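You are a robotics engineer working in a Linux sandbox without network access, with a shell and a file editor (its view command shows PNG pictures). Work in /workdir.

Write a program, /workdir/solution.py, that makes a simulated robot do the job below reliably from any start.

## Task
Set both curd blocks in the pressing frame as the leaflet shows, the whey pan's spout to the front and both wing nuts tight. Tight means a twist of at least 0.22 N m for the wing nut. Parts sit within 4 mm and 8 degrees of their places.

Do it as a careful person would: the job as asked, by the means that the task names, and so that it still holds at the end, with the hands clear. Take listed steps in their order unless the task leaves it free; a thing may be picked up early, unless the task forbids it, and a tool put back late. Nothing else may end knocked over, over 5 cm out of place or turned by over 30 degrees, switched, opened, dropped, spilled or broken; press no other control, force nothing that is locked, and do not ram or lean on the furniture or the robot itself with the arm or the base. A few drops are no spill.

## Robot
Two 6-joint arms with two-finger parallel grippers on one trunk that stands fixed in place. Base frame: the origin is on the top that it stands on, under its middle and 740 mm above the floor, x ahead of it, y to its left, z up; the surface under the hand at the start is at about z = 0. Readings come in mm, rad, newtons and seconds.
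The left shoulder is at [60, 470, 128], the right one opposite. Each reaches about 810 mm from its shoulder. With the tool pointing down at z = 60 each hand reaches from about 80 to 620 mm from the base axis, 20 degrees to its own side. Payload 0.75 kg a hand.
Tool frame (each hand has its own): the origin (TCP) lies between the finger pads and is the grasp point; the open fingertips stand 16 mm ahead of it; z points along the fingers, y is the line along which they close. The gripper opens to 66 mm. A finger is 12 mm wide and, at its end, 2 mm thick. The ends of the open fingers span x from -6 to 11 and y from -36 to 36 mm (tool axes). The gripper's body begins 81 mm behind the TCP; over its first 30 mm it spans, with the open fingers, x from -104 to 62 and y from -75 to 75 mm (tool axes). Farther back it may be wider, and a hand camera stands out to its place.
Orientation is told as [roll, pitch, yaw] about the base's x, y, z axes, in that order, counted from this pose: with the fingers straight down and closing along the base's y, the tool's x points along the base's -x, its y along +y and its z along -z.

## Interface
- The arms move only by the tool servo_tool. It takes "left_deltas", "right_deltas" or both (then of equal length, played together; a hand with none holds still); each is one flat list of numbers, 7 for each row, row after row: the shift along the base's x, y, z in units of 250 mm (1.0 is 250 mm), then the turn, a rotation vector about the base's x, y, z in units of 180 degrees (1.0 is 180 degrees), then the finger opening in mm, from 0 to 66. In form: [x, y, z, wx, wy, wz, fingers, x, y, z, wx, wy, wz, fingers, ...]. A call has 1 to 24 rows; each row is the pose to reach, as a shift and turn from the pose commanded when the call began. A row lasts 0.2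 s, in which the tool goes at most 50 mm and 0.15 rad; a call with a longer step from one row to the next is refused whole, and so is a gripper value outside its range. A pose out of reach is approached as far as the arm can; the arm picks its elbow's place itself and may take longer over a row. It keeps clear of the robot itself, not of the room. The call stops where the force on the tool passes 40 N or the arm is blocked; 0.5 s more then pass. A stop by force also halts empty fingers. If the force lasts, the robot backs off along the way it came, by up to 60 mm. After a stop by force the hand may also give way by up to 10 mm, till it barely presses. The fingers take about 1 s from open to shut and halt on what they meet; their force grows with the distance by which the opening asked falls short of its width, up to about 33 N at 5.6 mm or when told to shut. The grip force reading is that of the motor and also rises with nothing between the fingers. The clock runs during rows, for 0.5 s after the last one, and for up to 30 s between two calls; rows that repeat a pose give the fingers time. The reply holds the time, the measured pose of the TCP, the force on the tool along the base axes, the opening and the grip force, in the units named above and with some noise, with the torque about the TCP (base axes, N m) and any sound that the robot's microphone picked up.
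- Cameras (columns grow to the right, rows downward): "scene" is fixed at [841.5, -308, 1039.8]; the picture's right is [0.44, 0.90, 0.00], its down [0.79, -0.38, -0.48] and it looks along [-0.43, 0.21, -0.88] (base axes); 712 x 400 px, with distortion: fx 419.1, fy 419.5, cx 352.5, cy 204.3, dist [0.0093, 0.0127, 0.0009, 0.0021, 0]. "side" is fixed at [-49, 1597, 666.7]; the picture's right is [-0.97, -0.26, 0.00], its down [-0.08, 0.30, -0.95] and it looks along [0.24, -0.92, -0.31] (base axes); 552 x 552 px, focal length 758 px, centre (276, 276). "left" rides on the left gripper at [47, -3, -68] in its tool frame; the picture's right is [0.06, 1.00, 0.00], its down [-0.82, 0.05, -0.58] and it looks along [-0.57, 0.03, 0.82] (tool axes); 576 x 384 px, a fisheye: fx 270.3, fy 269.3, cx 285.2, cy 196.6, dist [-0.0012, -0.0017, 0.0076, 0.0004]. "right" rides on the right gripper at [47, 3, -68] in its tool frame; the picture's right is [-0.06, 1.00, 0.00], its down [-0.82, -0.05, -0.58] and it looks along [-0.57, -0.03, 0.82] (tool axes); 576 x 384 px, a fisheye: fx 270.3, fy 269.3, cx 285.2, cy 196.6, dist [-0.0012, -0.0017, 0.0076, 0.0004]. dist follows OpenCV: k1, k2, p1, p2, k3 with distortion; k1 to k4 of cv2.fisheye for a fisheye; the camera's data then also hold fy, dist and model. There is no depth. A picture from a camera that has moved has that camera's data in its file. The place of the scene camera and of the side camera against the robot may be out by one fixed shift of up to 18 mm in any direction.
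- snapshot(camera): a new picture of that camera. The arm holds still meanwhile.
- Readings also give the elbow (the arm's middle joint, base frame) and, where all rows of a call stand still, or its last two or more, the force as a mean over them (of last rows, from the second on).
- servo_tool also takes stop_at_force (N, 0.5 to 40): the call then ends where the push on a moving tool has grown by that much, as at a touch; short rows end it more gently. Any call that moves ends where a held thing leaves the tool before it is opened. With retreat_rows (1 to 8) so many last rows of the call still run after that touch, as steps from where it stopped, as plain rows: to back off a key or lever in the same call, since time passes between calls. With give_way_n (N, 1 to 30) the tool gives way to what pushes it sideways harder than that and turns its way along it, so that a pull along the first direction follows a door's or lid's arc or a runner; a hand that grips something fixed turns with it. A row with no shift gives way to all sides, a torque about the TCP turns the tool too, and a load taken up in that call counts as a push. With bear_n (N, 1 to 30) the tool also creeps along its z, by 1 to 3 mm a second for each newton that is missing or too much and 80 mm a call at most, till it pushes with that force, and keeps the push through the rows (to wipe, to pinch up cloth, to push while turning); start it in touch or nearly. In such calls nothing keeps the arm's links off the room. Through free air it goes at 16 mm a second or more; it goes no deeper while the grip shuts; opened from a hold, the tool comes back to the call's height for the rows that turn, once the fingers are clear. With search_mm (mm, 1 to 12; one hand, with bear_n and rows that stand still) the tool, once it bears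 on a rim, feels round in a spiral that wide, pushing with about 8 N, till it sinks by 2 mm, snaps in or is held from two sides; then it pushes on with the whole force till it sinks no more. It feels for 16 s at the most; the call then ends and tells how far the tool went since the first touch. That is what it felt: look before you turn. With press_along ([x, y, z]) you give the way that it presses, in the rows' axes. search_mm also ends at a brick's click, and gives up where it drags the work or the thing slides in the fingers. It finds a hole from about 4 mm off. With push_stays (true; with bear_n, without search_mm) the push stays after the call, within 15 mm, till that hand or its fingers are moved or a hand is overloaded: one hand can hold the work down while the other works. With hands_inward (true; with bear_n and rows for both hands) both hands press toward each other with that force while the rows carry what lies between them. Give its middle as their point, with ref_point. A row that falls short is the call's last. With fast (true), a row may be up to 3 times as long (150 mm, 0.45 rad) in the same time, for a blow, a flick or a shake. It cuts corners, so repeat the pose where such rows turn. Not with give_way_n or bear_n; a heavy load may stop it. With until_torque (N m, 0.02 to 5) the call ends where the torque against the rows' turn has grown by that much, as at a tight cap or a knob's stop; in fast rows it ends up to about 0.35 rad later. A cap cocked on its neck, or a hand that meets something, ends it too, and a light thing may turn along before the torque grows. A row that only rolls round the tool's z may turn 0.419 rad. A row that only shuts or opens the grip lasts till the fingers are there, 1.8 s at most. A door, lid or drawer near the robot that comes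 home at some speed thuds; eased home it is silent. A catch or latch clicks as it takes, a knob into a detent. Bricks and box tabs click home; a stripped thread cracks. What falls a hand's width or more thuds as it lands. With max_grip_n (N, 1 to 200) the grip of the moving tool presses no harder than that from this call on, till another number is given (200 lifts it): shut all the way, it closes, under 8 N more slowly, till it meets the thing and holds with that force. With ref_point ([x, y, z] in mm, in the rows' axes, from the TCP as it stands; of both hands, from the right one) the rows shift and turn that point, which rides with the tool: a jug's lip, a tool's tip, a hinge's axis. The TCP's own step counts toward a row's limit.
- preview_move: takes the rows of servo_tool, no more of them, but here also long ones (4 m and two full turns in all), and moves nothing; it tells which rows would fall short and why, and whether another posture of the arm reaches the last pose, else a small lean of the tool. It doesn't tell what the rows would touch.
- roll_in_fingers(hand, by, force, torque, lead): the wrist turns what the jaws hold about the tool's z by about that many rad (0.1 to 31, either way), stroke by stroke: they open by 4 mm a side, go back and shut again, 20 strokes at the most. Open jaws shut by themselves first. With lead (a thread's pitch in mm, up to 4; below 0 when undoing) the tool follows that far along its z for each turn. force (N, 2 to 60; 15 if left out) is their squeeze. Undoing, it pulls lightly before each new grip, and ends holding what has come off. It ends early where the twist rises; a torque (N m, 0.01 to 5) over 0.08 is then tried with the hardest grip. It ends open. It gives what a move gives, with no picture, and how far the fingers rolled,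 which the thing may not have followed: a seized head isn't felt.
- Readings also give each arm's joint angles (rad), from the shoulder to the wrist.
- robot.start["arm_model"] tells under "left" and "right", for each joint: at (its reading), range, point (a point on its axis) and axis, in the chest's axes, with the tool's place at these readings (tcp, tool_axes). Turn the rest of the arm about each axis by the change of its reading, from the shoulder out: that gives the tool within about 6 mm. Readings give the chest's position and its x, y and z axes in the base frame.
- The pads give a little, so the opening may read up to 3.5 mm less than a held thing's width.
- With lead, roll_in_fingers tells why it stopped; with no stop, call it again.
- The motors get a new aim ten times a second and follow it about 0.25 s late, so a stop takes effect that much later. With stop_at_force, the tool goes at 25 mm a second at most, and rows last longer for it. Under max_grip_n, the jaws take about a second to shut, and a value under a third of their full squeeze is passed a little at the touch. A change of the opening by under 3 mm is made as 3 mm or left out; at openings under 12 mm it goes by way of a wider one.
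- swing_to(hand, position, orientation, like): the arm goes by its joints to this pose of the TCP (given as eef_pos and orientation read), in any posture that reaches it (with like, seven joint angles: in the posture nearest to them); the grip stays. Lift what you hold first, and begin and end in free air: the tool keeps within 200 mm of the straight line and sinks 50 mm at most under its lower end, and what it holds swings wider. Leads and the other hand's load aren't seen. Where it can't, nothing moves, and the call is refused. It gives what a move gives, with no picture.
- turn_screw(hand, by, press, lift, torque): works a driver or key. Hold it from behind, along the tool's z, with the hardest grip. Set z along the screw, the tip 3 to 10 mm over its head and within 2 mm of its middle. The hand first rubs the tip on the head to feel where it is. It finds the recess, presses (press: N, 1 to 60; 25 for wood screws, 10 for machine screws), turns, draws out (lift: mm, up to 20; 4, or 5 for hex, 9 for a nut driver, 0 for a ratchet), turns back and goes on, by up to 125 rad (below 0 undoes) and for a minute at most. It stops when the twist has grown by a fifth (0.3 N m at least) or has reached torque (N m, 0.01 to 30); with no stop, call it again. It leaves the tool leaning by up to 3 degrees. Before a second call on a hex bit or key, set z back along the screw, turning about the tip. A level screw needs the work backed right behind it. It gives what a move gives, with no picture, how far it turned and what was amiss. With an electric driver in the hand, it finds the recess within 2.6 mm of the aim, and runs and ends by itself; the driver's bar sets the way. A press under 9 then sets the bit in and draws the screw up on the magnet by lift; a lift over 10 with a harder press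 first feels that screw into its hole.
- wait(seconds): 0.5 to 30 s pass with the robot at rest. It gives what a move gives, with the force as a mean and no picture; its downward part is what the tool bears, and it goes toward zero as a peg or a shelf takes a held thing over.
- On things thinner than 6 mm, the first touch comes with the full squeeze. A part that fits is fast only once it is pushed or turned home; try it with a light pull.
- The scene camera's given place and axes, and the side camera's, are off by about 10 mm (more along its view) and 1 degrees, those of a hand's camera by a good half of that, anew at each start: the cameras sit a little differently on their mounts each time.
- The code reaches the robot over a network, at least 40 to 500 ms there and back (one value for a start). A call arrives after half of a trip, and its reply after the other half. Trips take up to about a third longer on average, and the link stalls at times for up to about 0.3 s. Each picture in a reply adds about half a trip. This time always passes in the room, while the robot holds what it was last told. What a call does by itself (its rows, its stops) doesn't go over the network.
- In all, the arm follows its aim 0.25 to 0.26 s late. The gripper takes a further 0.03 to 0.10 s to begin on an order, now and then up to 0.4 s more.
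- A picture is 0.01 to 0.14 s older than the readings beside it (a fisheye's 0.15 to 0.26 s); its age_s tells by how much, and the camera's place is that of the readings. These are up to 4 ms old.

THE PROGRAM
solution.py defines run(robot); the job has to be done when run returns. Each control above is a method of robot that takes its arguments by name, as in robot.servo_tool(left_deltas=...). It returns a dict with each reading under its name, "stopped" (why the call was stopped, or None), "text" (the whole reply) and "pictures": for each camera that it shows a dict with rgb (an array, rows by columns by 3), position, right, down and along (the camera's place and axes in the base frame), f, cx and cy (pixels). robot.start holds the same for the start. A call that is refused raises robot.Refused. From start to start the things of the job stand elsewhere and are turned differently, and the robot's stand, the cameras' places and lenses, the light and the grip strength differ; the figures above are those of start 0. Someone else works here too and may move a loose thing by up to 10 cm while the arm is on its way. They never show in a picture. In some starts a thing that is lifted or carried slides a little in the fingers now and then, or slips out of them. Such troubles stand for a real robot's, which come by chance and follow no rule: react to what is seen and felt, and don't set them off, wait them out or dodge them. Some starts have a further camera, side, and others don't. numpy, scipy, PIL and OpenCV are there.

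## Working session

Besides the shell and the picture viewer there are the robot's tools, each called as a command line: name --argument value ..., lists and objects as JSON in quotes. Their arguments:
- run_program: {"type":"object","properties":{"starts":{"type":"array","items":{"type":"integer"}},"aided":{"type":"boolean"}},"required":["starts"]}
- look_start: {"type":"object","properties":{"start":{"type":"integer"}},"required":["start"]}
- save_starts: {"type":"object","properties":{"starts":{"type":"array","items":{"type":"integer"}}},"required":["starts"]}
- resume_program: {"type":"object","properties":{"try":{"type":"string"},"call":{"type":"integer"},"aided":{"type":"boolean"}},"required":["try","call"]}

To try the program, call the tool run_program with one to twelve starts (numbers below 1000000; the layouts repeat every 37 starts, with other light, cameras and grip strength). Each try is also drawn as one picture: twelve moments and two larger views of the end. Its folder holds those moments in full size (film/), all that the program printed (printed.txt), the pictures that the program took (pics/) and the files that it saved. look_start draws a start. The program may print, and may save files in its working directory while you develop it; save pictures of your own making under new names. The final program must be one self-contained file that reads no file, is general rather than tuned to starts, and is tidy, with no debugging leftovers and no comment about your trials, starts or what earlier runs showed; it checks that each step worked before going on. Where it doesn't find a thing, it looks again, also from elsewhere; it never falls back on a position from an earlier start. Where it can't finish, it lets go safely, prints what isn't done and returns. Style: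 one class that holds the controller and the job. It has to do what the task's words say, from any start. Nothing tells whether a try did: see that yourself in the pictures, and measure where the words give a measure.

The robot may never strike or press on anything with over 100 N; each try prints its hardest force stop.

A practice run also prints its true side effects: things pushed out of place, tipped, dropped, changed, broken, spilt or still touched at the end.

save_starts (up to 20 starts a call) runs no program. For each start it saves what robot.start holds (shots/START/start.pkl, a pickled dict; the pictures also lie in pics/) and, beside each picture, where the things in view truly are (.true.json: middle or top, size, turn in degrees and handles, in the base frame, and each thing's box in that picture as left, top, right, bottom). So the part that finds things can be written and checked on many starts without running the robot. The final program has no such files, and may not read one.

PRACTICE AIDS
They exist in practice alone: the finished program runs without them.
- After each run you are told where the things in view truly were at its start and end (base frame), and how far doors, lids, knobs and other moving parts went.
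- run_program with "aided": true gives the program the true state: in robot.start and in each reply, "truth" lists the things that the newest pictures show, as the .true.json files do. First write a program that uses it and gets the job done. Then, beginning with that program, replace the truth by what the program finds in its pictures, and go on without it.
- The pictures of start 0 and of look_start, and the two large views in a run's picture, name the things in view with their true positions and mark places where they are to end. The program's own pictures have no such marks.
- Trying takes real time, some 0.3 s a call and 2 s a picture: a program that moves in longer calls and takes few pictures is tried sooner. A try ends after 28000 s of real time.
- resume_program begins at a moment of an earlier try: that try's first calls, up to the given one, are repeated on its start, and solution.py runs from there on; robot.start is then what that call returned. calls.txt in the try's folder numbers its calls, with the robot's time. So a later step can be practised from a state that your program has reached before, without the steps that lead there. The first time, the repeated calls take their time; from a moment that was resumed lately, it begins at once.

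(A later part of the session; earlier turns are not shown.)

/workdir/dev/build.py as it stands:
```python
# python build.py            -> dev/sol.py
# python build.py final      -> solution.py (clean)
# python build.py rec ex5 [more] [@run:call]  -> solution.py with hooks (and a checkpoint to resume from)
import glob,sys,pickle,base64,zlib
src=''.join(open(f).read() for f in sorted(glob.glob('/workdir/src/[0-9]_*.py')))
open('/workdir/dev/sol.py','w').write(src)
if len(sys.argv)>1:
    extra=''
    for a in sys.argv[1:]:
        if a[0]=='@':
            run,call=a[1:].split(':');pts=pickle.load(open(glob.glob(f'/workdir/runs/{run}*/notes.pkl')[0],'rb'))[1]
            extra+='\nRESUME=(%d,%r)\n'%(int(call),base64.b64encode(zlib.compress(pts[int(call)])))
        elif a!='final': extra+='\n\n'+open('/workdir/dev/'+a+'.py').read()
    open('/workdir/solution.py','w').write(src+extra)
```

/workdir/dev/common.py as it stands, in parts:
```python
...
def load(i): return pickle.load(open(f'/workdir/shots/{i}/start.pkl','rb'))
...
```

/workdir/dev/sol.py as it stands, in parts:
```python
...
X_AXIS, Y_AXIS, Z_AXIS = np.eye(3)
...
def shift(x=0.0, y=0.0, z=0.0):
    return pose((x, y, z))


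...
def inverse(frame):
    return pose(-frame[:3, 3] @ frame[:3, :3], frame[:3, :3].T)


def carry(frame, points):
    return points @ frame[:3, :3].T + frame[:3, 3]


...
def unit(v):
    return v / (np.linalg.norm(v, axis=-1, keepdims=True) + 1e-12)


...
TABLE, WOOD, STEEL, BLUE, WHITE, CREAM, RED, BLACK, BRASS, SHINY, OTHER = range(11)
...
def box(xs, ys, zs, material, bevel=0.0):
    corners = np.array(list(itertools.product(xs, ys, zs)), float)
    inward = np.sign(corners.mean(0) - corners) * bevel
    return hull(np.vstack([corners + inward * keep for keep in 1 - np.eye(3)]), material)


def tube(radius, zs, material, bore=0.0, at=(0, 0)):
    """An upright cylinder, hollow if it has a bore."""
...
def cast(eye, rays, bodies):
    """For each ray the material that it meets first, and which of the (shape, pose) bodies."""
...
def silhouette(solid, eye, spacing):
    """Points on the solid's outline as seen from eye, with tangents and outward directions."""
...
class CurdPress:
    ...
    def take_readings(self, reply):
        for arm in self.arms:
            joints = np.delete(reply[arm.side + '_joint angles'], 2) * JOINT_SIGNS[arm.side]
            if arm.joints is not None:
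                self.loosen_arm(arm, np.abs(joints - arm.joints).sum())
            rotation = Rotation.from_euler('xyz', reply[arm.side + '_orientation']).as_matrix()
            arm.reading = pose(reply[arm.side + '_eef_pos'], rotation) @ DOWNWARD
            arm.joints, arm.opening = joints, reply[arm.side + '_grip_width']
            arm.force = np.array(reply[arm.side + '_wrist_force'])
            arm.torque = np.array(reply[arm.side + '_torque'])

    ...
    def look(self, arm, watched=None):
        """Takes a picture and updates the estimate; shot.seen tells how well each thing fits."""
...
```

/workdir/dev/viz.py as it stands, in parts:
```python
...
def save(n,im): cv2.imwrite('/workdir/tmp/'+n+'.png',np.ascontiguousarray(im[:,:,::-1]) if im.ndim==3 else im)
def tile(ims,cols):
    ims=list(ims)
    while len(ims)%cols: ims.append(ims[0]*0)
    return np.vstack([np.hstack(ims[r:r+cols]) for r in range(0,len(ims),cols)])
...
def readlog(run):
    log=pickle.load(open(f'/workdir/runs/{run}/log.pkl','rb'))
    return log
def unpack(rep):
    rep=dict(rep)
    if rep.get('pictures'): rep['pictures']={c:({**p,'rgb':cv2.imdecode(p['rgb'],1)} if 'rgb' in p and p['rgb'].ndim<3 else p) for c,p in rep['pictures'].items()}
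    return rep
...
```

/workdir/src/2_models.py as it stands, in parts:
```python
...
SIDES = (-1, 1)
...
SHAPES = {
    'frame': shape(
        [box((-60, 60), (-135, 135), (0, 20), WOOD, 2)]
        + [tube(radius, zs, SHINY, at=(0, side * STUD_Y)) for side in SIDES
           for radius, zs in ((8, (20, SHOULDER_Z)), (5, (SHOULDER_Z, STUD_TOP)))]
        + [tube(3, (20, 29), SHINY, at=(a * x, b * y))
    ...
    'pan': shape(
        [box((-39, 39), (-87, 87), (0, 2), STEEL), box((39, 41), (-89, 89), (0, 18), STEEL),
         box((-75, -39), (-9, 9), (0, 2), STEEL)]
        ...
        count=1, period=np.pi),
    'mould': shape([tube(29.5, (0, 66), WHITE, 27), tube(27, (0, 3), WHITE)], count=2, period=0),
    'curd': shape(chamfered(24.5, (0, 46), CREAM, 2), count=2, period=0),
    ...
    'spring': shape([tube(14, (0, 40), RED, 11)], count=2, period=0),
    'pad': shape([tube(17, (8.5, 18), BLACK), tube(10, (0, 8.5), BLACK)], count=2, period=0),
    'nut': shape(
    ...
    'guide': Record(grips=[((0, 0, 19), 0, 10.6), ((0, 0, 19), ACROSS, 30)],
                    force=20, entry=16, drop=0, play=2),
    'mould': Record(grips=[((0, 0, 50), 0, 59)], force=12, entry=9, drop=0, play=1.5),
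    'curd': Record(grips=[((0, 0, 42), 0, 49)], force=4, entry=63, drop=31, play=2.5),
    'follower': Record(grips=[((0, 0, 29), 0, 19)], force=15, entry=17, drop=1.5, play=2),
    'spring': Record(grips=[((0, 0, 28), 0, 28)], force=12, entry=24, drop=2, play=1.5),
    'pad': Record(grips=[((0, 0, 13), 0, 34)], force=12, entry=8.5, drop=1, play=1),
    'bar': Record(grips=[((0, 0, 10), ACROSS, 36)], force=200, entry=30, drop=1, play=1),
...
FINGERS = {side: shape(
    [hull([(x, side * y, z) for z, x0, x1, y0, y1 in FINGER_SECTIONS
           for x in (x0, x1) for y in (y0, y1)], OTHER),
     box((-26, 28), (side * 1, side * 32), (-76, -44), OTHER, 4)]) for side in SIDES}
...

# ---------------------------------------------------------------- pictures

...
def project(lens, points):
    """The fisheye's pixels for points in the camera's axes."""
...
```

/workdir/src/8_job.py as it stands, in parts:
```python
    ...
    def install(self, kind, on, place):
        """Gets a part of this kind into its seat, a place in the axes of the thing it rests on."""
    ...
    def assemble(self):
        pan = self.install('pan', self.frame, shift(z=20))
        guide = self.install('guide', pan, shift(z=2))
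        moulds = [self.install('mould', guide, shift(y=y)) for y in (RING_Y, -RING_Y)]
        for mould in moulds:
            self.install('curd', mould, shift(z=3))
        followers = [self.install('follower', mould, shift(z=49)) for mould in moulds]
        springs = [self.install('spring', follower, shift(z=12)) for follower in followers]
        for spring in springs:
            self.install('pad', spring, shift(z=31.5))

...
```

```bash
cd /workdir/runs/015_start0; cut -c1-150 trace.txt | sed 's/|.*//' | awk 'NR>=60'| head -250
```

```text
   224 glide err [ 0.6  0.  -0.2] [ 0.1 -0.   0.1] F [ 0.1  0.8 -3.5] w 64.5 
   225 look r curd sup 0.58 rel [-1.3 -1.  -0.1] lean 0.2 yaw 0.0 
225 CHECKPOINT follower
225 TAKE follower right tilt 24 cost 0.9  [ 674.6 -321.8   -0.1]
   227 look r  
   229 look r  
   230 glide err [ 0.3  0.1 -1.5] [-0.   0.1 -0.2] F [10.1  2.5  0.5] w 33.4 
   231 glide err [-0.1  0.1  0.5] [ 0.2 -0.4 -0.3] F [2.  1.2 1.8] w 33.4 
   232 glide err [-0.5 -0.1 -0. ] [ 0.1 -0.1  0.3] F [-3.9  0.   0. ] w 33.4 
   233 fingers 0 -> 18.7 F [1.7 0.5 1.7]
   234 glide err [-1.1 -0.3 -5.8] [-0.1  0.4 -0. ] F [ 0.5  0.  -3.7] w 18.7 
   235 look r follower sup 1.00 rel [ 308.  -328.3  -46.5] lean 0.9 yaw 15.3 inhand [3.4 0.  1.2] [-0.3  1.5 -0.4] 
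235 PUT
   238 look r follower sup 1.00 rel [-2.5  4.2 52.2] lean 1.1 yaw 60.0 inhand [3.7 0.1 1. ] [-0.3  2.3 -0.4] 
   240 look r follower sup 0.96 rel [ 0.   0.5 36. ] lean 1.5 yaw 59.9 inhand [3.8 0.1 1.1] [-0.3  2.9 -0.4] 
   241 glide err [-1.8 -1.3 -2.5] [-0.5  0.1  0.2] F [-0.8 -2.5  0.7] w 18.7 
   242 look r follower sup 0.90 rel [-1.3 -0.9 19.2] lean 0.3 yaw 60.2 inhand [3.8 0.1 1.2] [-0.3  3.2 -0.4] 
   243 glide err [-1.6 -1.2 -2.2] [-0.1  0.2  0. ] F [-4.7 -5.7 -1.3] w 18.7 
   244 look r follower sup 0.90 rel [-1.  -0.4 18.9] lean 0.1 yaw 60.0 inhand [3.9 0.1 1.3] [-0.3  3.4 -0.3] 
   245 glide err [ 0.4 -0.5 -0.4] [ 0.   0.3 -0.1] F [-4.3 -6.3 -1.9] w 18.7 
   246 look r follower sup 0.92 rel [ 1.   0.5 20.7] lean 0.3 yaw 59.9 inhand [3.9 0.1 1.3] [-0.3  3.6 -0.3] 
   247 glide err [ 0.5 -0.2  1. ] [-0.  -0.2 -0.2] F [-3.3 -6.5 -2.2] w 18.7 
   248 look r follower sup 0.93 rel [ 1.2  0.4 22. ] lean 0.2 yaw 59.8 inhand [3.9 0.1 1.4] [-0.3  3.7 -0.3] 
   249 glide err [-1.8 -0.7 -0.8] [-0.4  0.1  0.1] F [-2.3 -2.9  0.1] w 18.7 
   250 look r follower sup 0.91 rel [-1.1 -0.3 20.3] lean 0.3 yaw 60.1 inhand [3.9 0.1 1.4] [-0.3  3.8 -0.3] 
   251 glide err [-1.5 -0.2 -0.9] [-0.2  0.1  0.1] F [-1.1 -1.5  0.5] w 18.7 
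   252 look r follower sup 0.92 rel [-0.9  0.2 20.2] lean 0.2 yaw 60.1 inhand [3.9 0.1 1.4] [-0.3  3.9 -0.3] 
   253 glide err [-0.9 -0.5 -1.1] [-0.1  0.   0.1] F [-1.   1.1  1.3] w 18.7 
   254 look r follower sup 0.93 rel [-0.3  0.1 20.1] lean 0.1 yaw 60.1 inhand [3.9 0.2 1.5] [-0.4  3.9 -0.3] 
   255 glide err [-1.2 -0.4  3.2] [0.5 0.3 0. ] F [0.6 0.6 1.2] w 18.7 
   256 glide err [-0.1 -1.  -1.8] [-0.1  0.2  0.1] F [-2.  -3.3  0.3] w 18.7 
   257 look r follower sup 0.73 rel [ 0.6 -0.2  8.2] lean 0.1 yaw 60.0 inhand [3.8 0.2 1.5] [-0.4  4.1 -0.3] 
   258 glide err [-1.2 -0.3 -0.4] [ 0.1 -0.1 -0.2] F [1.4 1.3 2.2] w 18.7 
   259 fingers 34 -> 33.7 F [-1.1 -1.7  0.9]
   260 glide err [-0.4 -0.6 -6.2] [-0.5  0.3  0.1] F [-0.2  0.5 -3.6] w 33.7 
   261 look r follower sup 0.74 rel [-3.1 -1.3  6.1] lean 4.6 yaw -0.0 
261 CHECKPOINT follower
261 TAKE follower right tilt 0 cost 0.5  [ 144.  -351.3    0. ]
   263 look r  
   265 look r  
   266 glide err [-2.2 -1.4 -2.8] [-0.4  0.6  0. ] F [-3.8 -3.2  0.2] w 33.7 
   267 glide err [-0.1 -0.8 -1.2] [-0.4  0.1 -0.6] F [ 1.6  0.8 -4.3] w 33.7 
   268 glide err [-0.4  1.5  1.4] [ 0.4 -0.   0.1] F [-0.4 -0.4  3. ] w 33.7 
   269 glide err [ 0.2  1.  -0.8] [ 0.1  0.2 -0. ] F [-1.5 -1.1  3.3] w 33.7 
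   270 fingers 0 -> 18.7 F [-0.2  0.8  5.7]
   271 glide err [-0.6 -1.5 -1.6] [-0.4 -0.1  0.3] F [ 0.4  2.4 -4. ] w 18.7 
   272 look r follower sup 1.00 rel [-218.  -263.5  -44.3] lean 0.2 yaw -89.4 inhand [-1.4  0.   1.5] [-0.2  0.4  0. ] 
272 PUT
   275 look r follower sup 1.00 rel [ -0.1   0.6 133.1] lean 0.3 yaw 60.3 inhand [-1.5 -0.   1.8] [-0.2  0.8  0. ] 
   277 look r follower sup 0.98 rel [-2.  -0.7 28.4] lean 0.7 yaw 59.8 inhand [-1.5 -0.1  1.9] [0.1 1.  0. ] 
   278 glide err [-0.7  0.8  0.2] [0.1 0.2 0.1] F [3.2 3.2 0.8] w 18.7 
   279 look r follower sup 0.90 rel [-0.4  1.3 22.4] lean 0.6 yaw 60.1 inhand [-1.5 -0.1  1.9] [ 0.2  1.3 -0. ] 
   280 glide err [-1.6 -0.  -5.8] [-0.6  0.1  0. ] F [-1.9 -4.3 -1.3] w 18.7 
   281 look r follower sup 0.92 rel [-1.4 -0.7 15.2] lean 0.8 yaw 60.0 inhand [-1.7 -0.1  2. ] [ 0.3  1.1 -0. ] 
   282 glide err [-1.7 -0.3 -5.5] [-0.8  0.3  0. ] F [ 1.3  2.7 -2.1] w 18.7 
   283 look r follower sup 0.93 rel [-1.4 -0.7 15.5] lean 0.9 yaw 60.0 inhand [-1.7 -0.   2.1] [ 0.3  1.1 -0. ] 
   284 glide err [-1.3 -0.6 -1.1] [ 0.1  0.5 -0. ] F [ 0.6  1.4 -2.8] w 18.7 
   285 look r follower sup 0.95 rel [-0.8 -0.2 19.6] lean 3.4 yaw 60.0 inhand [-1.4 -0.   1.7] [-0.4  4.7 -0. ] 
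   286 glide err [0.  0.7 2.6] [ 0.6 -0.4  0.2] F [-6.1 -6.6 -2.6] w 18.7 
   287 look r follower sup 0.94 rel [ 0.9  1.4 23.8] lean 0.6 yaw 60.3 inhand [-1.4 -0.1  1.7] [ 0.3  4.2 -0. ] 
   288 glide err [-1.6 -0.4 -1.2] [-0.1  0.4  0.2] F [6.1 7.7 1.4] w 18.7 
   289 look r follower sup 0.96 rel [-1.2 -0.4 19.9] lean 0.3 yaw 60.2 inhand [-1.5 -0.   1.7] [ 0.1  4.2 -0. ] 
   290 glide err [-0.9 -0.3  0.1] [ 0.   0.  -0.2] F [ 2.7  4.9 -1. ] w 18.7 
   291 look r follower sup 0.93 rel [-0.3 -0.1 21.2] lean 0.1 yaw 59.8 inhand [-1.5 -0.1  1.7] [ 0.1  4.2 -0. ] 
   292 glide err [-0.9 -1.2  2.5] [-0.1  0.  -0.1] F [0.3 0.2 1.7] w 18.7 
   293 glide err [-0.4 -0.3 -1. ] [-0.2  0.2 -0.2] F [-5.2 -5.  -1.5] w 18.7 
   294 look r follower sup 0.75 rel [ 0.2 -0.1  8.9] lean 0.4 yaw 59.9 inhand [-1.5 -0.   1.7] [ 0.  4. -0.] 
   295 glide err [-0.8  0.6 -0.7] [ 0.2  0.  -0.1] F [6.5 6.8 1.5] w 18.7 
   296 fingers 34 -> 33.7 F [6.4 6.7 0.9]
   297 glide err [-0.2  0.1 -0.5] [-0.1  0.1  0.2] F [ 0.7  0.2 -3.1] w 33.7 
   298 look r follower sup 0.82 rel [-0.   1.   0.1] lean 0.2 yaw 0.0 
298 CHECKPOINT spring
298 TAKE spring right tilt 16 cost 0.3  [ 262.7 -560.4    0. ]
   301 look r  
   303 look r  
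   304 glide err [-0.8 -0.7  0.2] [-0.2 -0.3 -0.3] F [-0.8 -0.2  3.7] w 42.7 
   305 glide err [-0.   1.  -1.1] [ 0.1  0.2 -0.2] F [-2.7  1.   1.6] w 42.7 
   306 fingers 0 -> 27.5 F [-3.3  1.8  2.4]
   307 glide err [-1.1  0.1 -2.3] [-0.1  0.6  0.1] F [ 2.1 -0.2 -5.2] w 27.5 
   308 look r spring sup 0.98 rel [ -99.  -563.5  -19.4] lean 13.4 yaw -14.4 inhand [4.  0.3 1.3] [-1.2  9.5  0.1] 
308 PUT
   311 look r spring sup 1.00 rel [-1.8  5.  52.9] lean 1.0 yaw 45.0 inhand [3.9 0.3 2.1] [-1.1 10.4  0.1] 
   313 look r spring sup 0.98 rel [-2.9  2.6 32.9] lean 0.8 yaw 44.8 inhand [3.8 0.3 2.3] [-1.2 10.5  0.1] 
   314 glide err [-1.5  0.8 -1.9] [-0.2  0.3 -0.3] F [ 6.5 10.9  1.8] w 27.5 
   315 look r spring sup 0.98 rel [-2.3  3.1 26.8] lean 0.5 yaw 44.7 inhand [3.8 0.3 2.5] [-1.2 10.6  0.1] 
   316 glide err [-1.4  0.6 -0.8] [-0.1  0.1  0.1] F [6.4 9.8 1.4] w 27.5 
   317 look r spring sup 1.00 rel [-2.   3.6 27.1] lean 0.1 yaw 45.2 inhand [3.8 0.2 2.6] [-1.2 10.7  0.1] 
   318 glide err [-0.8 -0.8 -0.7] [ 0.3  0.2 -0. ] F [ 6.7 10.4  1.5] w 27.5 
   319 look r spring sup 0.98 rel [-1.9  2.2 27.2] lean 0.2 yaw 45.0 inhand [3.7 0.2 2.6] [-1.2 10.7  0.1] 
   320 glide err [ 0.2 -0.8  2.9] [ 0.3 -0.2 -0.1] F [-5.3 -7.2 -3. ] w 27.5 
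   321 look r spring sup 1.00 rel [-0.9  2.3 30.6] lean 0.2 yaw 45.0 inhand [3.7 0.2 2.7] [-1.2 10.7  0.1] 
   322 glide err [-1.2 -0.7  0.4] [0.2 0.3 0. ] F [2.4 2.4 2.1] w 27.5 
   323 look r spring sup 1.00 rel [-2.5  2.8 28.3] lean 0.2 yaw 45.0 inhand [3.7 0.2 2.7] [-1.2 10.7  0.1] 
   324 glide err [-0.  -0.4 -2.7] [ 0.1 -0.1 -0.2] F [3.5 2.8 2.4] w 27.5 
   325 look r spring sup 0.98 rel [-1.   2.7 24.7] lean 0.1 yaw 44.9 inhand [3.7 0.2 2.7] [-1.2 10.8  0.1] 
   326 glide err [-0.  -0.1 -3.3] [ 0.1 -0.1 -0.1] F [-1.8 -2.  -1.8] w 27.5 
   327 look r spring sup 1.00 rel [-1.1  2.7 24.2] lean 0.1 yaw 44.9 inhand [3.7 0.2 2.8] [-1.2 10.8  0.1] 
   328 glide err [-0.7 -0.5  0.6] [-0.1  0.   0.1] F [-4.3 -5.3 -2.6] w 27.5 
   329 look r spring sup 0.99 rel [-1.8  2.6 28.1] lean 0.2 yaw 45.0 inhand [3.7 0.2 2.8] [-1.2 10.8  0.1] 
   330 glide err [-1.4 -0.1  3.5] [ 0.1  0.2 -0.2] F [ 2.   4.1 -1.9] w 27.3 
   331 glide err [-0.5 -0.3  1.9] [0.2 0.  0.2] F [-5.2 -7.1 -1.5] w 27.3 
   332 look r spring sup 1.00 rel [-0.9  2.2 18.7] lean 0.2 yaw 45.2 inhand [3.8 0.1 2.8] [-1.2 10.9  0.1] 
   333 glide err [-0.3 -0.1  0.3] [-0.1 -0.1  0.2] F [4.7 5.5 2.8] w 27.3 
   334 fingers 43 -> 43.3 F [4.4 5.7 1.9]
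   335 glide err [0.4 1.4 4.5] [ 0.5 -0.3  0.3] F [-5.  -7.6 -2.9] w 43.3 
   336 look r spring sup 0.98 rel [ 0.8  0.1 -3.9] lean 6.5 yaw 0.1 
336 CHECKPOINT spring
336 TAKE spring right tilt 0 cost 0.1  [ 432.7 -412.7   -0.1]
   338 look r  
   340 look r  
   341 glide err [-1.1 -0.7 -1. ] [0.1 0.1 0.1] F [ 1.1 -0.1  2.4] w 43.3 
   342 glide err [-1.8 -0.8 -0.9] [0.1 0.3 0. ] F [-2.9 -1.3  0.5] w 43.3 
   343 glide err [ 0.2  1.  -1. ] [-0.  -0.1 -0.1] F [-1.3 -0.8  1.3] w 43.3 
   344 fingers 0 -> 27.5 F [-4.5 -0.6  0.6]
   345 glide err [-0.8  1.4 -3.5] [0.3 0.5 0.3] F [ 0.  -0.3 -3.8] w 27.5 
   346 look r spring sup 0.80 rel [  67.2 -321.   -58.9] lean 2.0 yaw 15.7 inhand [ 0.2 -0.1  0.8] [0.  1.9 0.1] 
346 PUT
   349 look r spring sup 0.81 rel [  2.3   3.3 143.7] lean 4.1 yaw 60.0 inhand [ 0.2 -0.1  1. ] [-0.1  2.3  0.1] 
   351 look r spring sup 0.81 rel [-1.1  1.1 38.2] lean 0.4 yaw 60.0 inhand [ 0.3 -0.1  1. ] [-0.1  2.3  0.1] 
   352 glide err [-0.8  0.2  0.1] [-0.1  0.2 -0.1] F [5.9 8.4 1.3] w 27.5 
   353 look r spring sup 0.81 rel [-0.4  0.7 29.4] lean 0.1 yaw 59.9 inhand [ 0.3 -0.1  1.1] [-0.1  2.3  0.1] 
   354 glide err [-1.3 -0.5 -0.3] [0.1 0.1 0.3] F [6.4 7.  1.7] w 27.5 
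   355 look r spring sup 0.79 rel [-0.9 -0.4 27.5] lean 0.0 yaw 60.3 inhand [ 0.3 -0.1  1.1] [-0.1  2.3  0.1] 
   356 glide err [-0.8 -1.  -2. ] [-0.1 -0.  -0.1] F [1.4 2.7 0.8] w 27.5 
   357 look r spring sup 0.79 rel [-0.4 -0.6 26.3] lean 0.1 yaw 60.0 inhand [ 0.2 -0.1  1.1] [-0.1  2.3  0.1] 
   358 glide err [-1.1 -0.7 -1.8] [ 0.1 -0.  -0.3] F [-3.9 -4.2 -3.1] w 27.5 
   359 look r spring sup 0.79 rel [-0.6 -0.2 26.5] lean 0.1 yaw 59.7 inhand [ 0.2 -0.1  1.2] [-0.1  2.3  0.1] 
   360 glide err [-1.1 -0.7  2. ] [ 0.1  0.  -0.3] F [0.6 1.5 0.4] w 27.5 
   361 look r spring sup 0.87 rel [-0.4 -0.4 19. ] lean 0.2 yaw 59.7 inhand [ 0.3 -0.1  1.1] [-0.1  2.4  0.1] 
   362 glide err [-1.6 -1.4  2.1] [0.1 0.1 0.2] F [-0.1  0.9  1.9] w 27.5 
   363 glide err [-0.8 -1.7 -1.7] [-0.4  0.2  0.3] F [-2.8 -3.8  1.1] w 27.3 
   364 glide err [-0.2 -0.4 -1.8] [-0.2  0.1 -0.1] F [-3.4 -3.1  0.4] w 27.3 
   365 glide err [ 0.4  0.9 -0.3] [ 0.2 -0.  -0.1] F [ 2.   1.1 -0.2] w 27.3 
   366 fingers 43 -> 43.3 F [-1.9 -3.  -2.9]
   367 glide err [0.  0.4 0.2] [ 0.1 -0.1 -0.2] F [-1.4 -1.7 -2.7] w 43.3 
   368 look r spring sup 1.00 rel [-0.1 -0.3  0. ] lean 0.2 yaw -0.0 
368 CHECKPOINT pad
368 TAKE pad left tilt 16 cost 0.4  [254.1 -12.8  -0.1]
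   371 look l  
   373 look l  
   374 glide err [ 3.1  1.2 -4.9] [0.4 0.1 0.3] F [ 3.1 -5.4 -0.2] w 49.3 
   375 glide err [ 0.   1.6 -5.8] [ 0.4  0.4 -0. ] F [ 2.9 -7.1 -1.5] w 49.3 
   376 glide err [-1.5  0.8  2.1] [ 0.1 -0.2 -0.2] F [0.3 0.  2.7] w 49.3 
   377 glide err [-0.7 -0.7 -0.6] [-0.2  0.1 -0.3] F [-0.3  0.3  1.5] w 49.3 
   378 fingers 0 -> 33.0 F [-0.4  1.3  5.7]
   379 glide err [-1.1  3.  -6.2] [ 0.8  0.2 -0.1] F [ 0.1 -0.3 -3.6] w 33.0 
   380 look l pad sup 0.97 rel [-116.7  -17.5  -92.3] lean 1.1 yaw -59.8 inhand [ 0.6 -0.4  1.1] [ 0.5 -1.2  0. ] 
380 PUT
   382 look l pad sup 1.00 rel [ 1.7 -3.9 72.7] lean 0.8 yaw -60.2 inhand [ 0.9 -0.2  0.5] [ 0.4 -0.9  0.1] 
   384 look l pad sup 0.95 rel [ 0.8 -0.4 16.6] lean 0.7 yaw -59.9 inhand [ 1.1 -0.2  0.3] [ 0.3 -0.7  0.1] 
   385 glide err [ 1.8  1.1 -0.3] [-0.1 -0.  -0.2] F [ 6.2 -8.1  2.3] w 33.0 
   386 look l pad sup 0.97 rel [ 0.7  0.9 13.2] lean 0.2 yaw -60.1 inhand [ 1.2 -0.2  0.1] [ 0.2 -0.5  0.2] 
   387 glide err [2.  1.  0.6] [-0.1 -0.3 -0.1] F [-2.8  4.7 -2.5] w 33.0 
   388 look l pad sup 0.96 rel [ 1.   0.8 13.2] lean 0.4 yaw -60.1 inhand [ 1.3 -0.1 -0. ] [ 0.1 -0.3  0.2] 
   389 glide err [ 1.1 -0.2  0.6] [-0.  -0.1 -0.1] F [-4.   7.4 -2.2] w 33.0 
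   390 look l pad sup 0.95 rel [-0.1 -0.5 13.3] lean 0.1 yaw -60.1 inhand [ 1.3 -0.1 -0.1] [ 0.1 -0.2  0.2] 
   391 glide err [ 0.8 -0.3  0. ] [-0.1 -0.1  0.2] F [ 1.9 -1.5  2.3] w 33.0 
   392 look l pad sup 0.95 rel [-0.2 -0.6 12.8] lean 0.1 yaw -59.8 inhand [ 1.4 -0.1 -0.2] [ 0.1 -0.1  0.2] 
   393 glide err [ 1.5  0.6 -1.2] [-0.  -0.1  0.1] F [-2.   2.8  0.7] w 33.0 
   394 look l pad sup 0.96 rel [ 0.4  0.2 11.7] lean 0.0 yaw -59.8 inhand [ 1.4 -0.1 -0.2] [ 0.1 -0.   0.2] 
   395 glide err [ 1.1  0.6 -1.3] [-0.1  0.  -0.4] F [-3.2  4.2 -2.7] w 33.0 
   396 look l pad sup 0.94 rel [-0.1  0.2 11.5] lean 0.0 yaw -60.3 inhand [ 1.4 -0.1 -0.2] [0.1 0.1 0.2] 
   397 glide err [ 1.8 -0.5  0.2] [-0.3 -0.1 -0.2] F [ 0.7 -2.3  2.2] w 33.0 
   398 look l pad sup 0.96 rel [ 0.3 -0.8  2.2] lean 0.2 yaw -60.2 inhand [ 1.5 -0.1 -0.3] [0.1 0.1 0.2] 
   399 glide err [ 2.9 -0.   0.1] [-0.1 -0.3  0.3] F [ 3.  -4.3  1.5] w 33.0 
   400 fingers 49 -> 48.8 F [ 1.1 -0.5 -0.3]
   401 glide err [ 0.7  0.3 -3.7] [ 0.2 -0.3 -0.1] F [-3.3  5.3 -2.6] w 48.8 
   402 look l pad sup 0.89 rel [ 1.5 -0.2 -0.1] lean 0.5 yaw -0.0 
402 CHECKPOINT pad
402 TAKE pad left tilt 32 cost 1.3  [279.3 425.3  -0. ]
   405 look l  
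   407 look l  
   408 glide err [0.1 0.7 0.3] [-0.  -0.3  0. ] F [-1.9  1.5  1. ] w 48.8 
   409 glide err [0.9 0.7 0.9] [-0.2 -0.1 -0.2] F [ 0.3 -0.3  2.7] w 48.8 
   410 glide err [-0.   0.4 -0.6] [-0.2 -0.2 -0.2] F [1.2 0.1 2. ] w 48.8 
   411 fingers 0 -> 33.0 F [-1.4  1.2  1.9]
   412 glide err [-1.   0.8 -1.9] [ 0.1 -0.1 -0.2] F [-0.2  0.2 -4.1] w 33.0 
   413 look l pad sup 1.00 rel [-89.  513.8 -91.1] lean 0.2 yaw 0.1 inhand [ 0.5 -0.1  1.9] [-0.1  0.3  0.2] 
413 PUT
   417 look l pad sup 0.86 rel [-4.2  1.3 63.4] lean 0.7 yaw -44.6 inhand [ 0.5 -0.1  1.8] [-0.1  0.3  0.2] 
   419 look l pad sup 0.83 rel [ 1.3 -0.8 17.8] lean 0.5 yaw -45.0 inhand [ 0.6 -0.1  1.6] [-0.1  0.4  0.2] 
   420 glide err [ 2.2 -1.7  0. ] [ 0.1  0.1 -0.4] F [ 4.  -8.4  1.2] w 33.0 
   421 look l pad sup 0.84 rel [ 0.9  0.2 13. ] lean 0.2 yaw -45.3 inhand [ 0.8 -0.1  1.4] [-0.1  0.5  0.2] 
   422 glide err [ 1.1 -2.6  0.3] [ 0.1 -0.3  0.3] F [  5.4 -11.    1.4] w 33.0 
   423 look l pad sup 0.87 rel [-0.2 -0.5 12.5] lean 0.3 yaw -44.7 inhand [ 0.8 -0.1  1.3] [-0.1  0.6  0.2] 
   424 glide err [-0.3 -2.3  0.1] [-0.2  0.4 -0.2] F [  3.6 -10.4   0.5] w 33.0 
   425 look l pad sup 0.94 rel [-1.9 -0.3 12.5] lean 0.5 yaw -45.2 inhand [ 0.9 -0.   1.3] [-0.1  0.7  0.2] 
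   426 glide err [ 1.5 -1.5  0.5] [ 0.1 -0.2 -0.2] F [ 5.6 -8.7  0.3] w 33.0 
   427 look l pad sup 0.88 rel [ 0.2  0.5 12.8] lean 0.2 yaw -45.2 inhand [ 0.9 -0.1  1.3] [-0.1  0.8  0.2] 
   428 glide err [ 1.3 -2.6  3.3] [-0.3 -0.  -0.1] F [-1.7  5.7 -2.3] w 33.0 
   429 look l pad sup 0.78 rel [ 0.1 -0.7 15.2] lean 0.2 yaw -44.9 inhand [ 0.9 -0.1  1.3] [-0.1  0.8  0.2] 
   430 glide err [ 1.1 -3.1  4.3] [-0.3  0.   0. ] F [ 0.  -2.3  0.8] w 33.0 
   431 look l pad sup 0.81 rel [-0.1 -1.2 16.5] lean 0.4 yaw -44.9 inhand [ 0.9 -0.1  1.2] [-0.1  0.8  0.2] 
   432 glide err [ 1.4 -2.6 -0.9] [-0.1 -0.2 -0.5] F [ 1.4 -0.7  0.6] w 33.0 
   433 look l pad sup 0.92 rel [ 0.2 -0.6 11. ] lean 0.2 yaw -45.5 inhand [ 0.9 -0.1  1.2] [-0.1  0.8  0.2] 
   434 glide err [ 1.6 -1.9  2.4] [-0.  0.  0.] F [-3.4  7.5 -1.4] w 32.8 
   435 look l pad sup 0.85 rel [ 0.4  0.1 14.3] lean 0.0 yaw -44.9 inhand [ 0.9 -0.1  1.2] [-0.1  0.8  0.2] 
   436 glide err [ 2.2 -5.5 -3.1] [-0.  -0.2 -0.2] F [ 1.2 -2.6 10.9] w 33.0 
   437 glide err [ 0.9 -1.4 -4.3] [ 0.1 -0.   0.1] F [ 3.9 -9.7 11. ] w 32.8 
   438 look l pad sup 0.96 rel [0.9 0.1 0.2] lean 5.3 yaw -45.0 inhand [-2.   0.5  3.3] [-0.1 -4.5  0.2] 
   439 glide err [ 2.3 -2.4 -5.3] [ 0.6  0.3 -0.2] F [-1.9  3.8 10. ] w 32.8 
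   440 glide err [  0.4   0.6 -13.9] [1.2 0.7 0.1] F [ 4.4 -8.9  9.1] w 29.7 
   441 glide err [ -1.3   2.2 -14.7] [ 1.4  0.6 -0. ] F [  4.6 -10.4   4.1] w 29.7 
   442 glide err [ -1.5   0.9 -10.2] [ 0.8  0.6 -0.2] F [  4.6 -10.5   0.9] w 29.7 
   443 fingers 49 -> 48.6 F [ 1.  -2.2 -2.2]
   444 glide err [ 0.9  0.1 -0.9] [0.3 0.4 0.3] F [-3.5 10.4 -3.1] w 48.6 
   445 look l pad sup 0.88 rel [-2.9  2.1 -0.1] lean 0.1 yaw 0.0 
445 CHECKPOINT end
```

View /workdir/runs/015_start0/film.png

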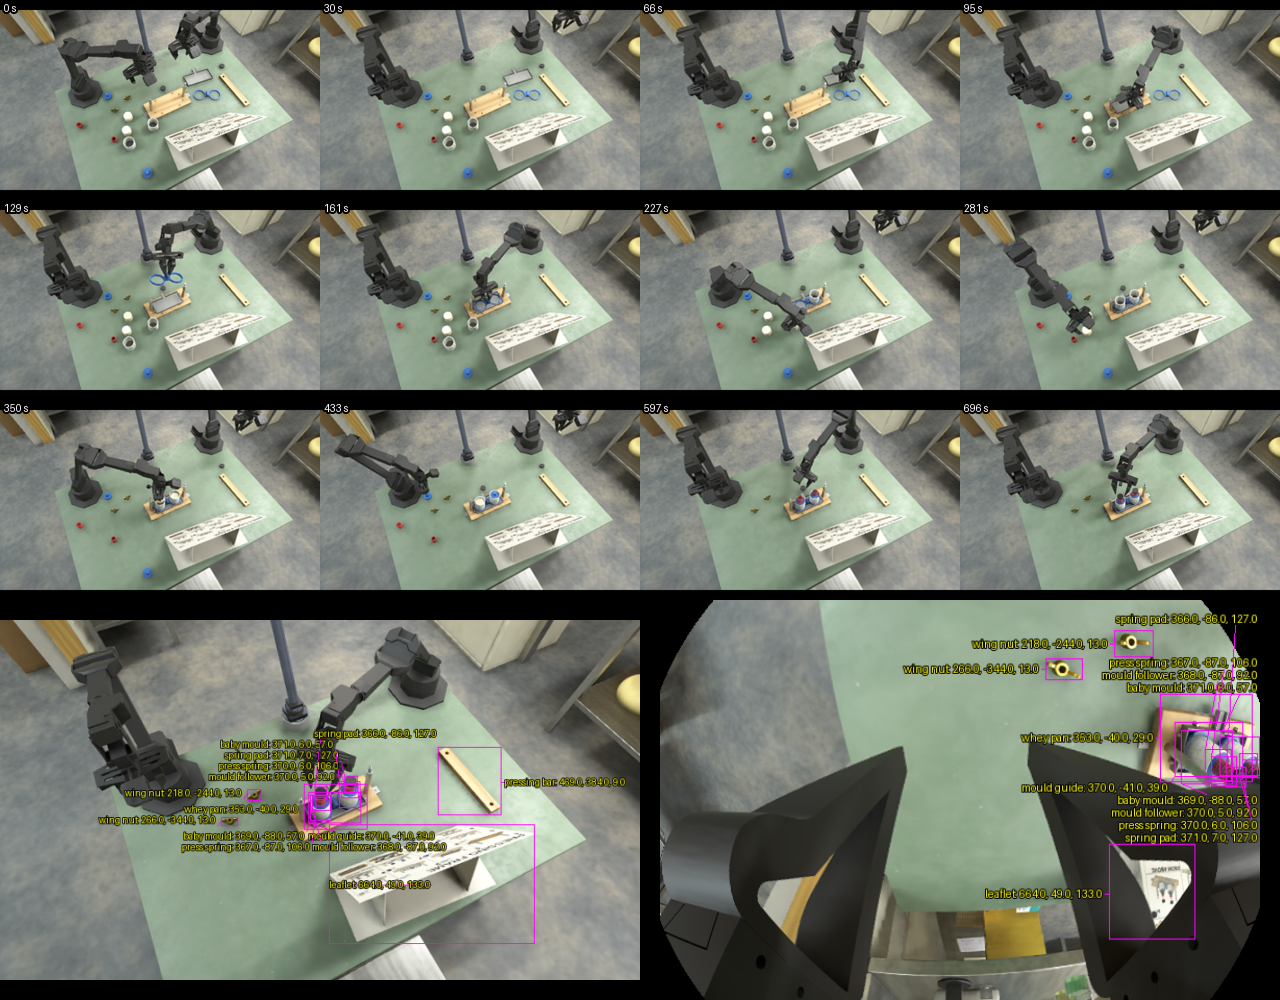

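```bash
cd /workdir/runs; for d in 012_* 013* 014* 015*; do echo $d $(stat -c %y $d/solution.py | cut -c12-19) $(stat -c %y $d/film.png | cut -c12-19) $(ls $d/pics | head -1) $(stat -c %y $d/pics/$(ls $d/pics | head -1) | cut -c12-19) $(tail -1 $d/calls.txt); done; head -3 015_start0/calls.txt; ls 015_start0/pics | head -5; ls 015_start0/film; grep -c snapshot 015_start0/calls.txt; du -sh /workdir/runs; df -h /workdir | tail -1
```

```text
012_start10 00:47:13 00:00:00 000_left.json 00:00:00 44 79.0 s servo_tool
012_start2 00:47:28 00:00:00 000_left.json 00:00:00 44 77.3 s servo_tool
012_start3 00:47:12 00:00:00 000_left.json 00:00:00 44 95.9 s servo_tool
012_start6 00:47:12 00:00:00 000_left.json 00:00:00 44 83.6 s servo_tool
012_start7 00:47:25 00:00:00 000_left.json 00:00:00 44 89.9 s servo_tool
012_start8 00:47:28 00:00:00 000_left.json 00:00:00 44 74.8 s servo_tool
012_start9 00:47:13 00:00:00 000_left.json 00:00:00 44 78.9 s servo_tool
013_start0 01:20:57 00:00:00 000_left.json 00:00:00 219 369.2 s servo_tool
014_start0 01:30:55 00:00:00 000_left.json 00:00:00 122 150.2 s servo_tool
014_start3 01:30:55 00:00:00 000_left.json 00:00:00 122 198.1 s servo_tool
015_start0 01:57:07 00:00:00 192_right.json 00:00:00 445 696.2 s snapshot
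1 4.0 s servo_tool
2 7.4 s servo_tool
3 10.0 s servo_tool
192_right.json
192_right.png
195_right.json
195_right.png
197_right.json
00_0s.png
01_30s.png
02_66s.png
03_95s.png
04_129s.png
05_161s.png
06_227s.png
07_281s.png
08_350s.png
09_433s.png
10_597s.png
11_696s.png
167
478M	/workdir/runs
/dev/vda        252G  2.2G   80G   3% /
```

```bash
cd /workdir/dev; python - <<'EOF'
import re
def sub(f,a,b,n=1):
    s=open('/workdir/src/'+f).read();assert s.count(a)>=1,(f,a);open('/workdir/src/'+f,'w').write(s.replace(a,b) if n==0 else s.replace(a,b,n))
sub('2_models.py',"box((-39, 39), (-87, 87), (0, 2), STEEL)","box((-39, 39), (-87, 87), (0, 4), STEEL)")
sub('2_models.py',"tube(27, (0, 3), WHITE)","tube(27, (0, 4), WHITE)")
sub('2_models.py',"tube(17, (8.5, 18), BLACK), tube(10, (0, 8.5), BLACK)","tube(17, (8, 18), BLACK), tube(10, (0, 8), BLACK)")
sub('2_models.py',"entry=16, drop=0","entry=14, drop=0")
sub('2_models.py',"entry=63, drop=31","entry=62, drop=31")
sub('2_models.py',"entry=17, drop=1.5","entry=16, drop=1.5")
sub('2_models.py',"entry=8.5, drop=1","entry=8, drop=1")
sub('8_job.py',"pan, shift(z=2)","pan, shift(z=4)")
sub('8_job.py',"shift(z=3)","shift(z=4)")
sub('8_job.py',"shift(z=49)","shift(z=50)")
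sub('8_job.py',"shift(z=31.5))","shift(z=32))\n        self.install('bar', self.frame, shift(z=136))")
EOF
cat > edit.py <<'EOF'
def sub(f,a,b,n=1):
    f=f if f.startswith('/') else '/workdir/src/'+f
    s=open(f).read();assert s.count(a)>=1,(f,a);open(f,'w').write(s.replace(a,b) if n==0 else s.replace(a,b,n))
EOF
cat > look.py <<'EOF'
# python look.py run n1 n2 ... [s=scale] [crop=x0,y0,x1,y1] : draws the fits of these looks
from viz import *
import sys,glob
run=glob.glob('/workdir/runs/'+sys.argv[1]+'*')[0];log=pickle.load(open(run+'/log.pkl','rb'));notes,pts=pickle.load(open(run+'/notes.pkl','rb'))
opt=dict(a.split('=') for a in sys.argv[2:] if '=' in a);sc=float(opt.get('s',1));ims=[]
first=max(pts)-(len(log)-1)
for n in [int(a) for a in sys.argv[2:] if '=' not in a]:
    name,kw,rep=log[n-first];im=unpack(rep)['pictures'][kw['camera']]['rgb']
    if sc!=1: im=cv2.resize(im,None,fx=sc,fy=sc,interpolation=cv2.INTER_CUBIC)
    if n in notes and 'raw' not in opt:
        for kind,sup,px,found,nor,score in notes[n]['out']:
            for u,w,d in zip(px,score,((px-found)*nor).sum(1)): cv2.circle(im,tuple(int(x) for x in((u+.5)*sc-.5)*8),6,(255,0,0) if w<.25 else (0,255,0) if abs(d)<1 else (255,0,255),-1,cv2.LINE_AA,3)
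    im=np.ascontiguousarray(im[::-1,::-1])
    if 'crop' in opt: x0,y0,x1,y1=(int(int(v)*sc) for v in opt['crop'].split(','));im=np.ascontiguousarray(im[y0:y1,x0:x1])
    cv2.putText(im,str(n),(5,18),0,.6,(255,255,0),2);ims.append(im)
save('look',tile(ims,int(opt.get('cols',2 if len(ims)>1 else 1))))
EOF
python build.py; python look.py 015 402 445 368 261 s=1.3
```

```text
(no output)
```

View /workdir/tmp/look.png

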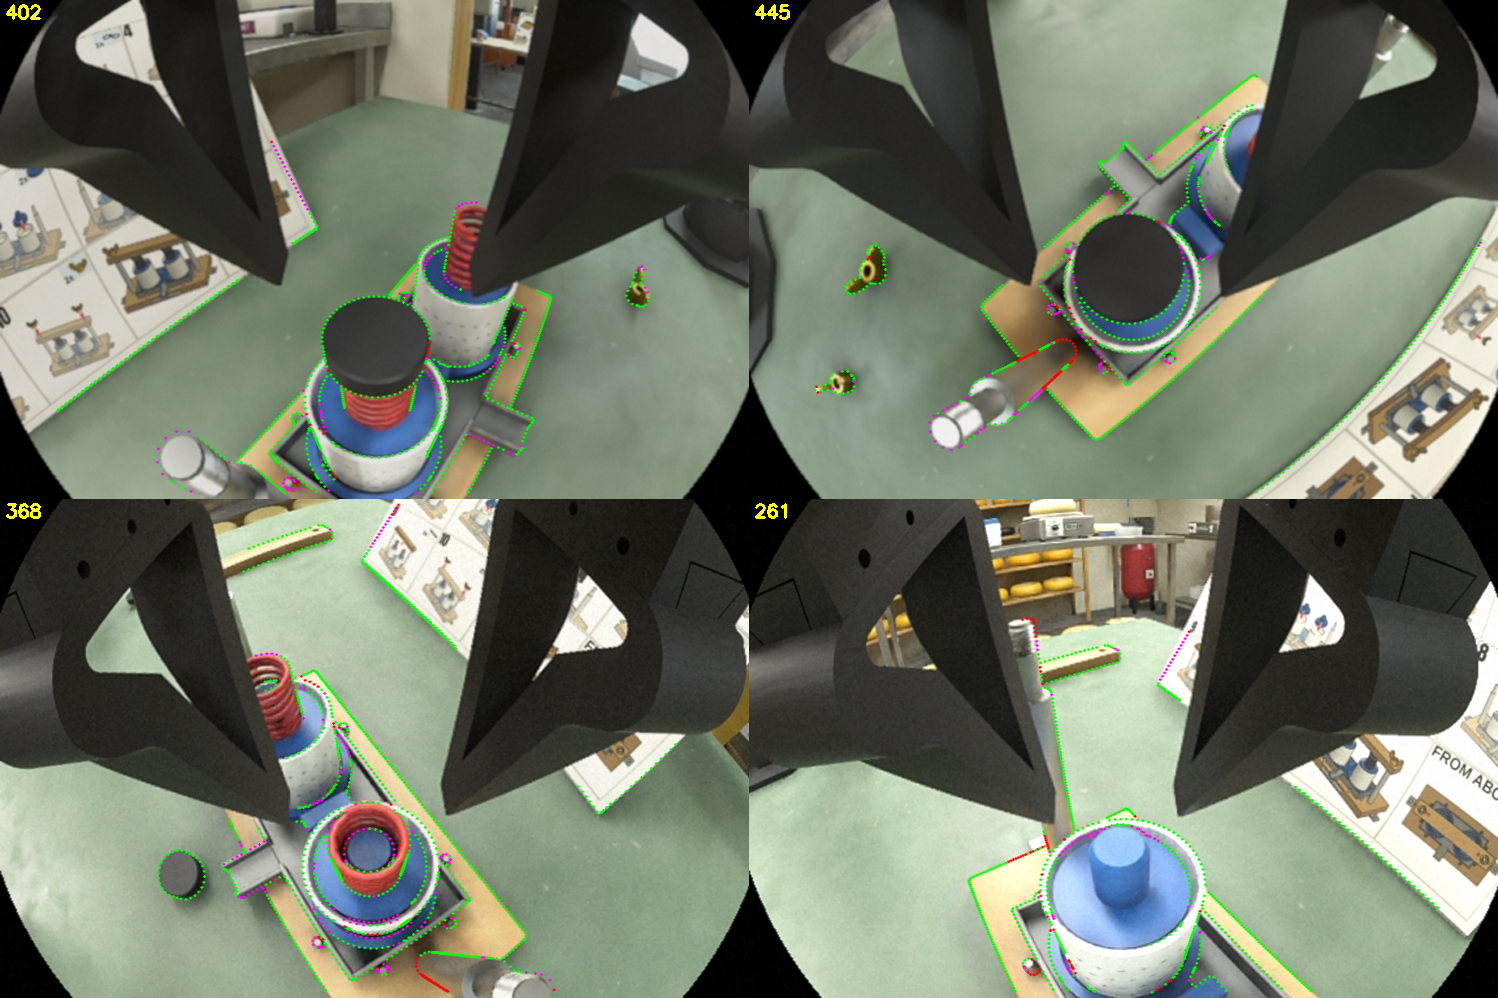

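```bash
cd /workdir/dev; cat > t22.py <<'EOF'
from viz import *
import glob
run=glob.glob('/workdir/runs/015*')[0];log=pickle.load(open(run+'/log.pkl','rb'));notes,pts=pickle.load(open(run+'/notes.pkl','rb'));first=160
c=[]
for n,no in notes.items():
    name,kw,rep=log[n-first];p=rep['pictures'][kw['camera']];F=no['poses'][0][1];V=inverse(no['cam'])@F
    for s in SIDES:
        X=carry(V,np.array([0,s*108,155.]));u=project(p,X);d=np.linalg.norm(X)
        if 25<u[0]<550 and 25<u[1]<360 and d<210:
            eye=carry(inverse(F),no['cam'][:3,3]);T=no['tool']
            fingers=[(FINGERS[k],T@shift(y=k*log[n-first-1][2].get(kw['camera']+'_grip_width',40)/2)) for k in SIDES]
            ray=unit(carry(F,np.array([[0,s*108,z] for z in(140,155,167.)]))-no['cam'][:3,3])
            if (cast(no['cam'][:3,3],ray,fingers)[1]<0).all(): c.append((d,n,s,u,np.degrees(np.arcsin((eye[2]-155)/d))))
c.sort(key=lambda x:x[0]);print([(int(d),n,s,int(e)) for d,n,s,u,e in c])
ims=[];last=[]
for d,n,s,u,e in c:
    if any(abs(n-m)<8 and s==t for m,t in last): continue
    last.append((n,s))
    name,kw,rep=log[n-first];p=unpack(rep)['pictures'][kw['camera']];no=notes[n];F=no['poses'][0][1];V=inverse(no['cam'])@F
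    eye=carry(inverse(F),no['cam'][:3,3])-(0,s*108,0);a=unit(np.array([-eye[1],eye[0],0]))
    zs=np.arange(180,120,-.15);xs=np.arange(-15,15,.15)
    P=np.array([0,s*108,0])+xs[None,:,None]*a+zs[:,None,None]*Z_AXIS
    im=cv2.remap(p['rgb'],project(p,carry(V,P)).astype(np.float32),None,cv2.INTER_CUBIC)
    for sol in SHAPES['frame'].solids[1:5]:
        if sol.at[1]*s>0:
            for q in silhouette(sol,eye+(0,s*108,0),1.5)[:,:3]:
                w=q-(0,s*108,0)-eye;nrm=np.cross(a,Z_AXIS);t=-(eye@nrm)/(w@nrm);h=eye+w*t
                cv2.circle(im,(int((h@a+15)/.15),int((180-h[2])/.15)),1,(255,0,0),-1)
    cv2.putText(im,'%d d%d e%d'%(n,d,e),(3,14),0,.5,(255,255,0),1);ims.append(im)
save('look',tile(ims[:14],7))
EOF
python t22.py
```

```text
[(50, 398, 1, 43), (57, 396, 1, 50), (57, 386, 1, 51), (57, 394, 1, 50), (57, 388, 1, 51), (58, 221, -1, 59), (58, 392, 1, 50), (58, 390, 1, 51), (60, 384, 1, 53), (65, 209, -1, 56), (66, 211, -1, 56), (66, 225, -1, 64), (66, 207, -1, 61), (67, 213, -1, 64), (68, 219, -1, 60), (68, 217, -1, 63), (69, 215, -1, 59), (70, 205, -1, 62), (81, 203, -1, 66), (85, 438, -1, 42), (94, 433, -1, 49), (95, 423, -1, 50), (95, 425, -1, 50), (96, 421, -1, 50), (96, 427, -1, 49), (97, 435, -1, 50), (98, 429, -1, 51), (98, 431, -1, 51), (99, 419, -1, 52), (103, 445, -1, 56), (128, 185, 1, 14), (132, 178, 1, 19), (132, 180, 1, 18), (132, 182, 1, 18), (132, 189, 1, 20), (133, 261, 1, 18), (134, 176, 1, 22), (138, 417, -1, 63), (156, 174, 1, 38), (174, 201, -1, 31)]
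```

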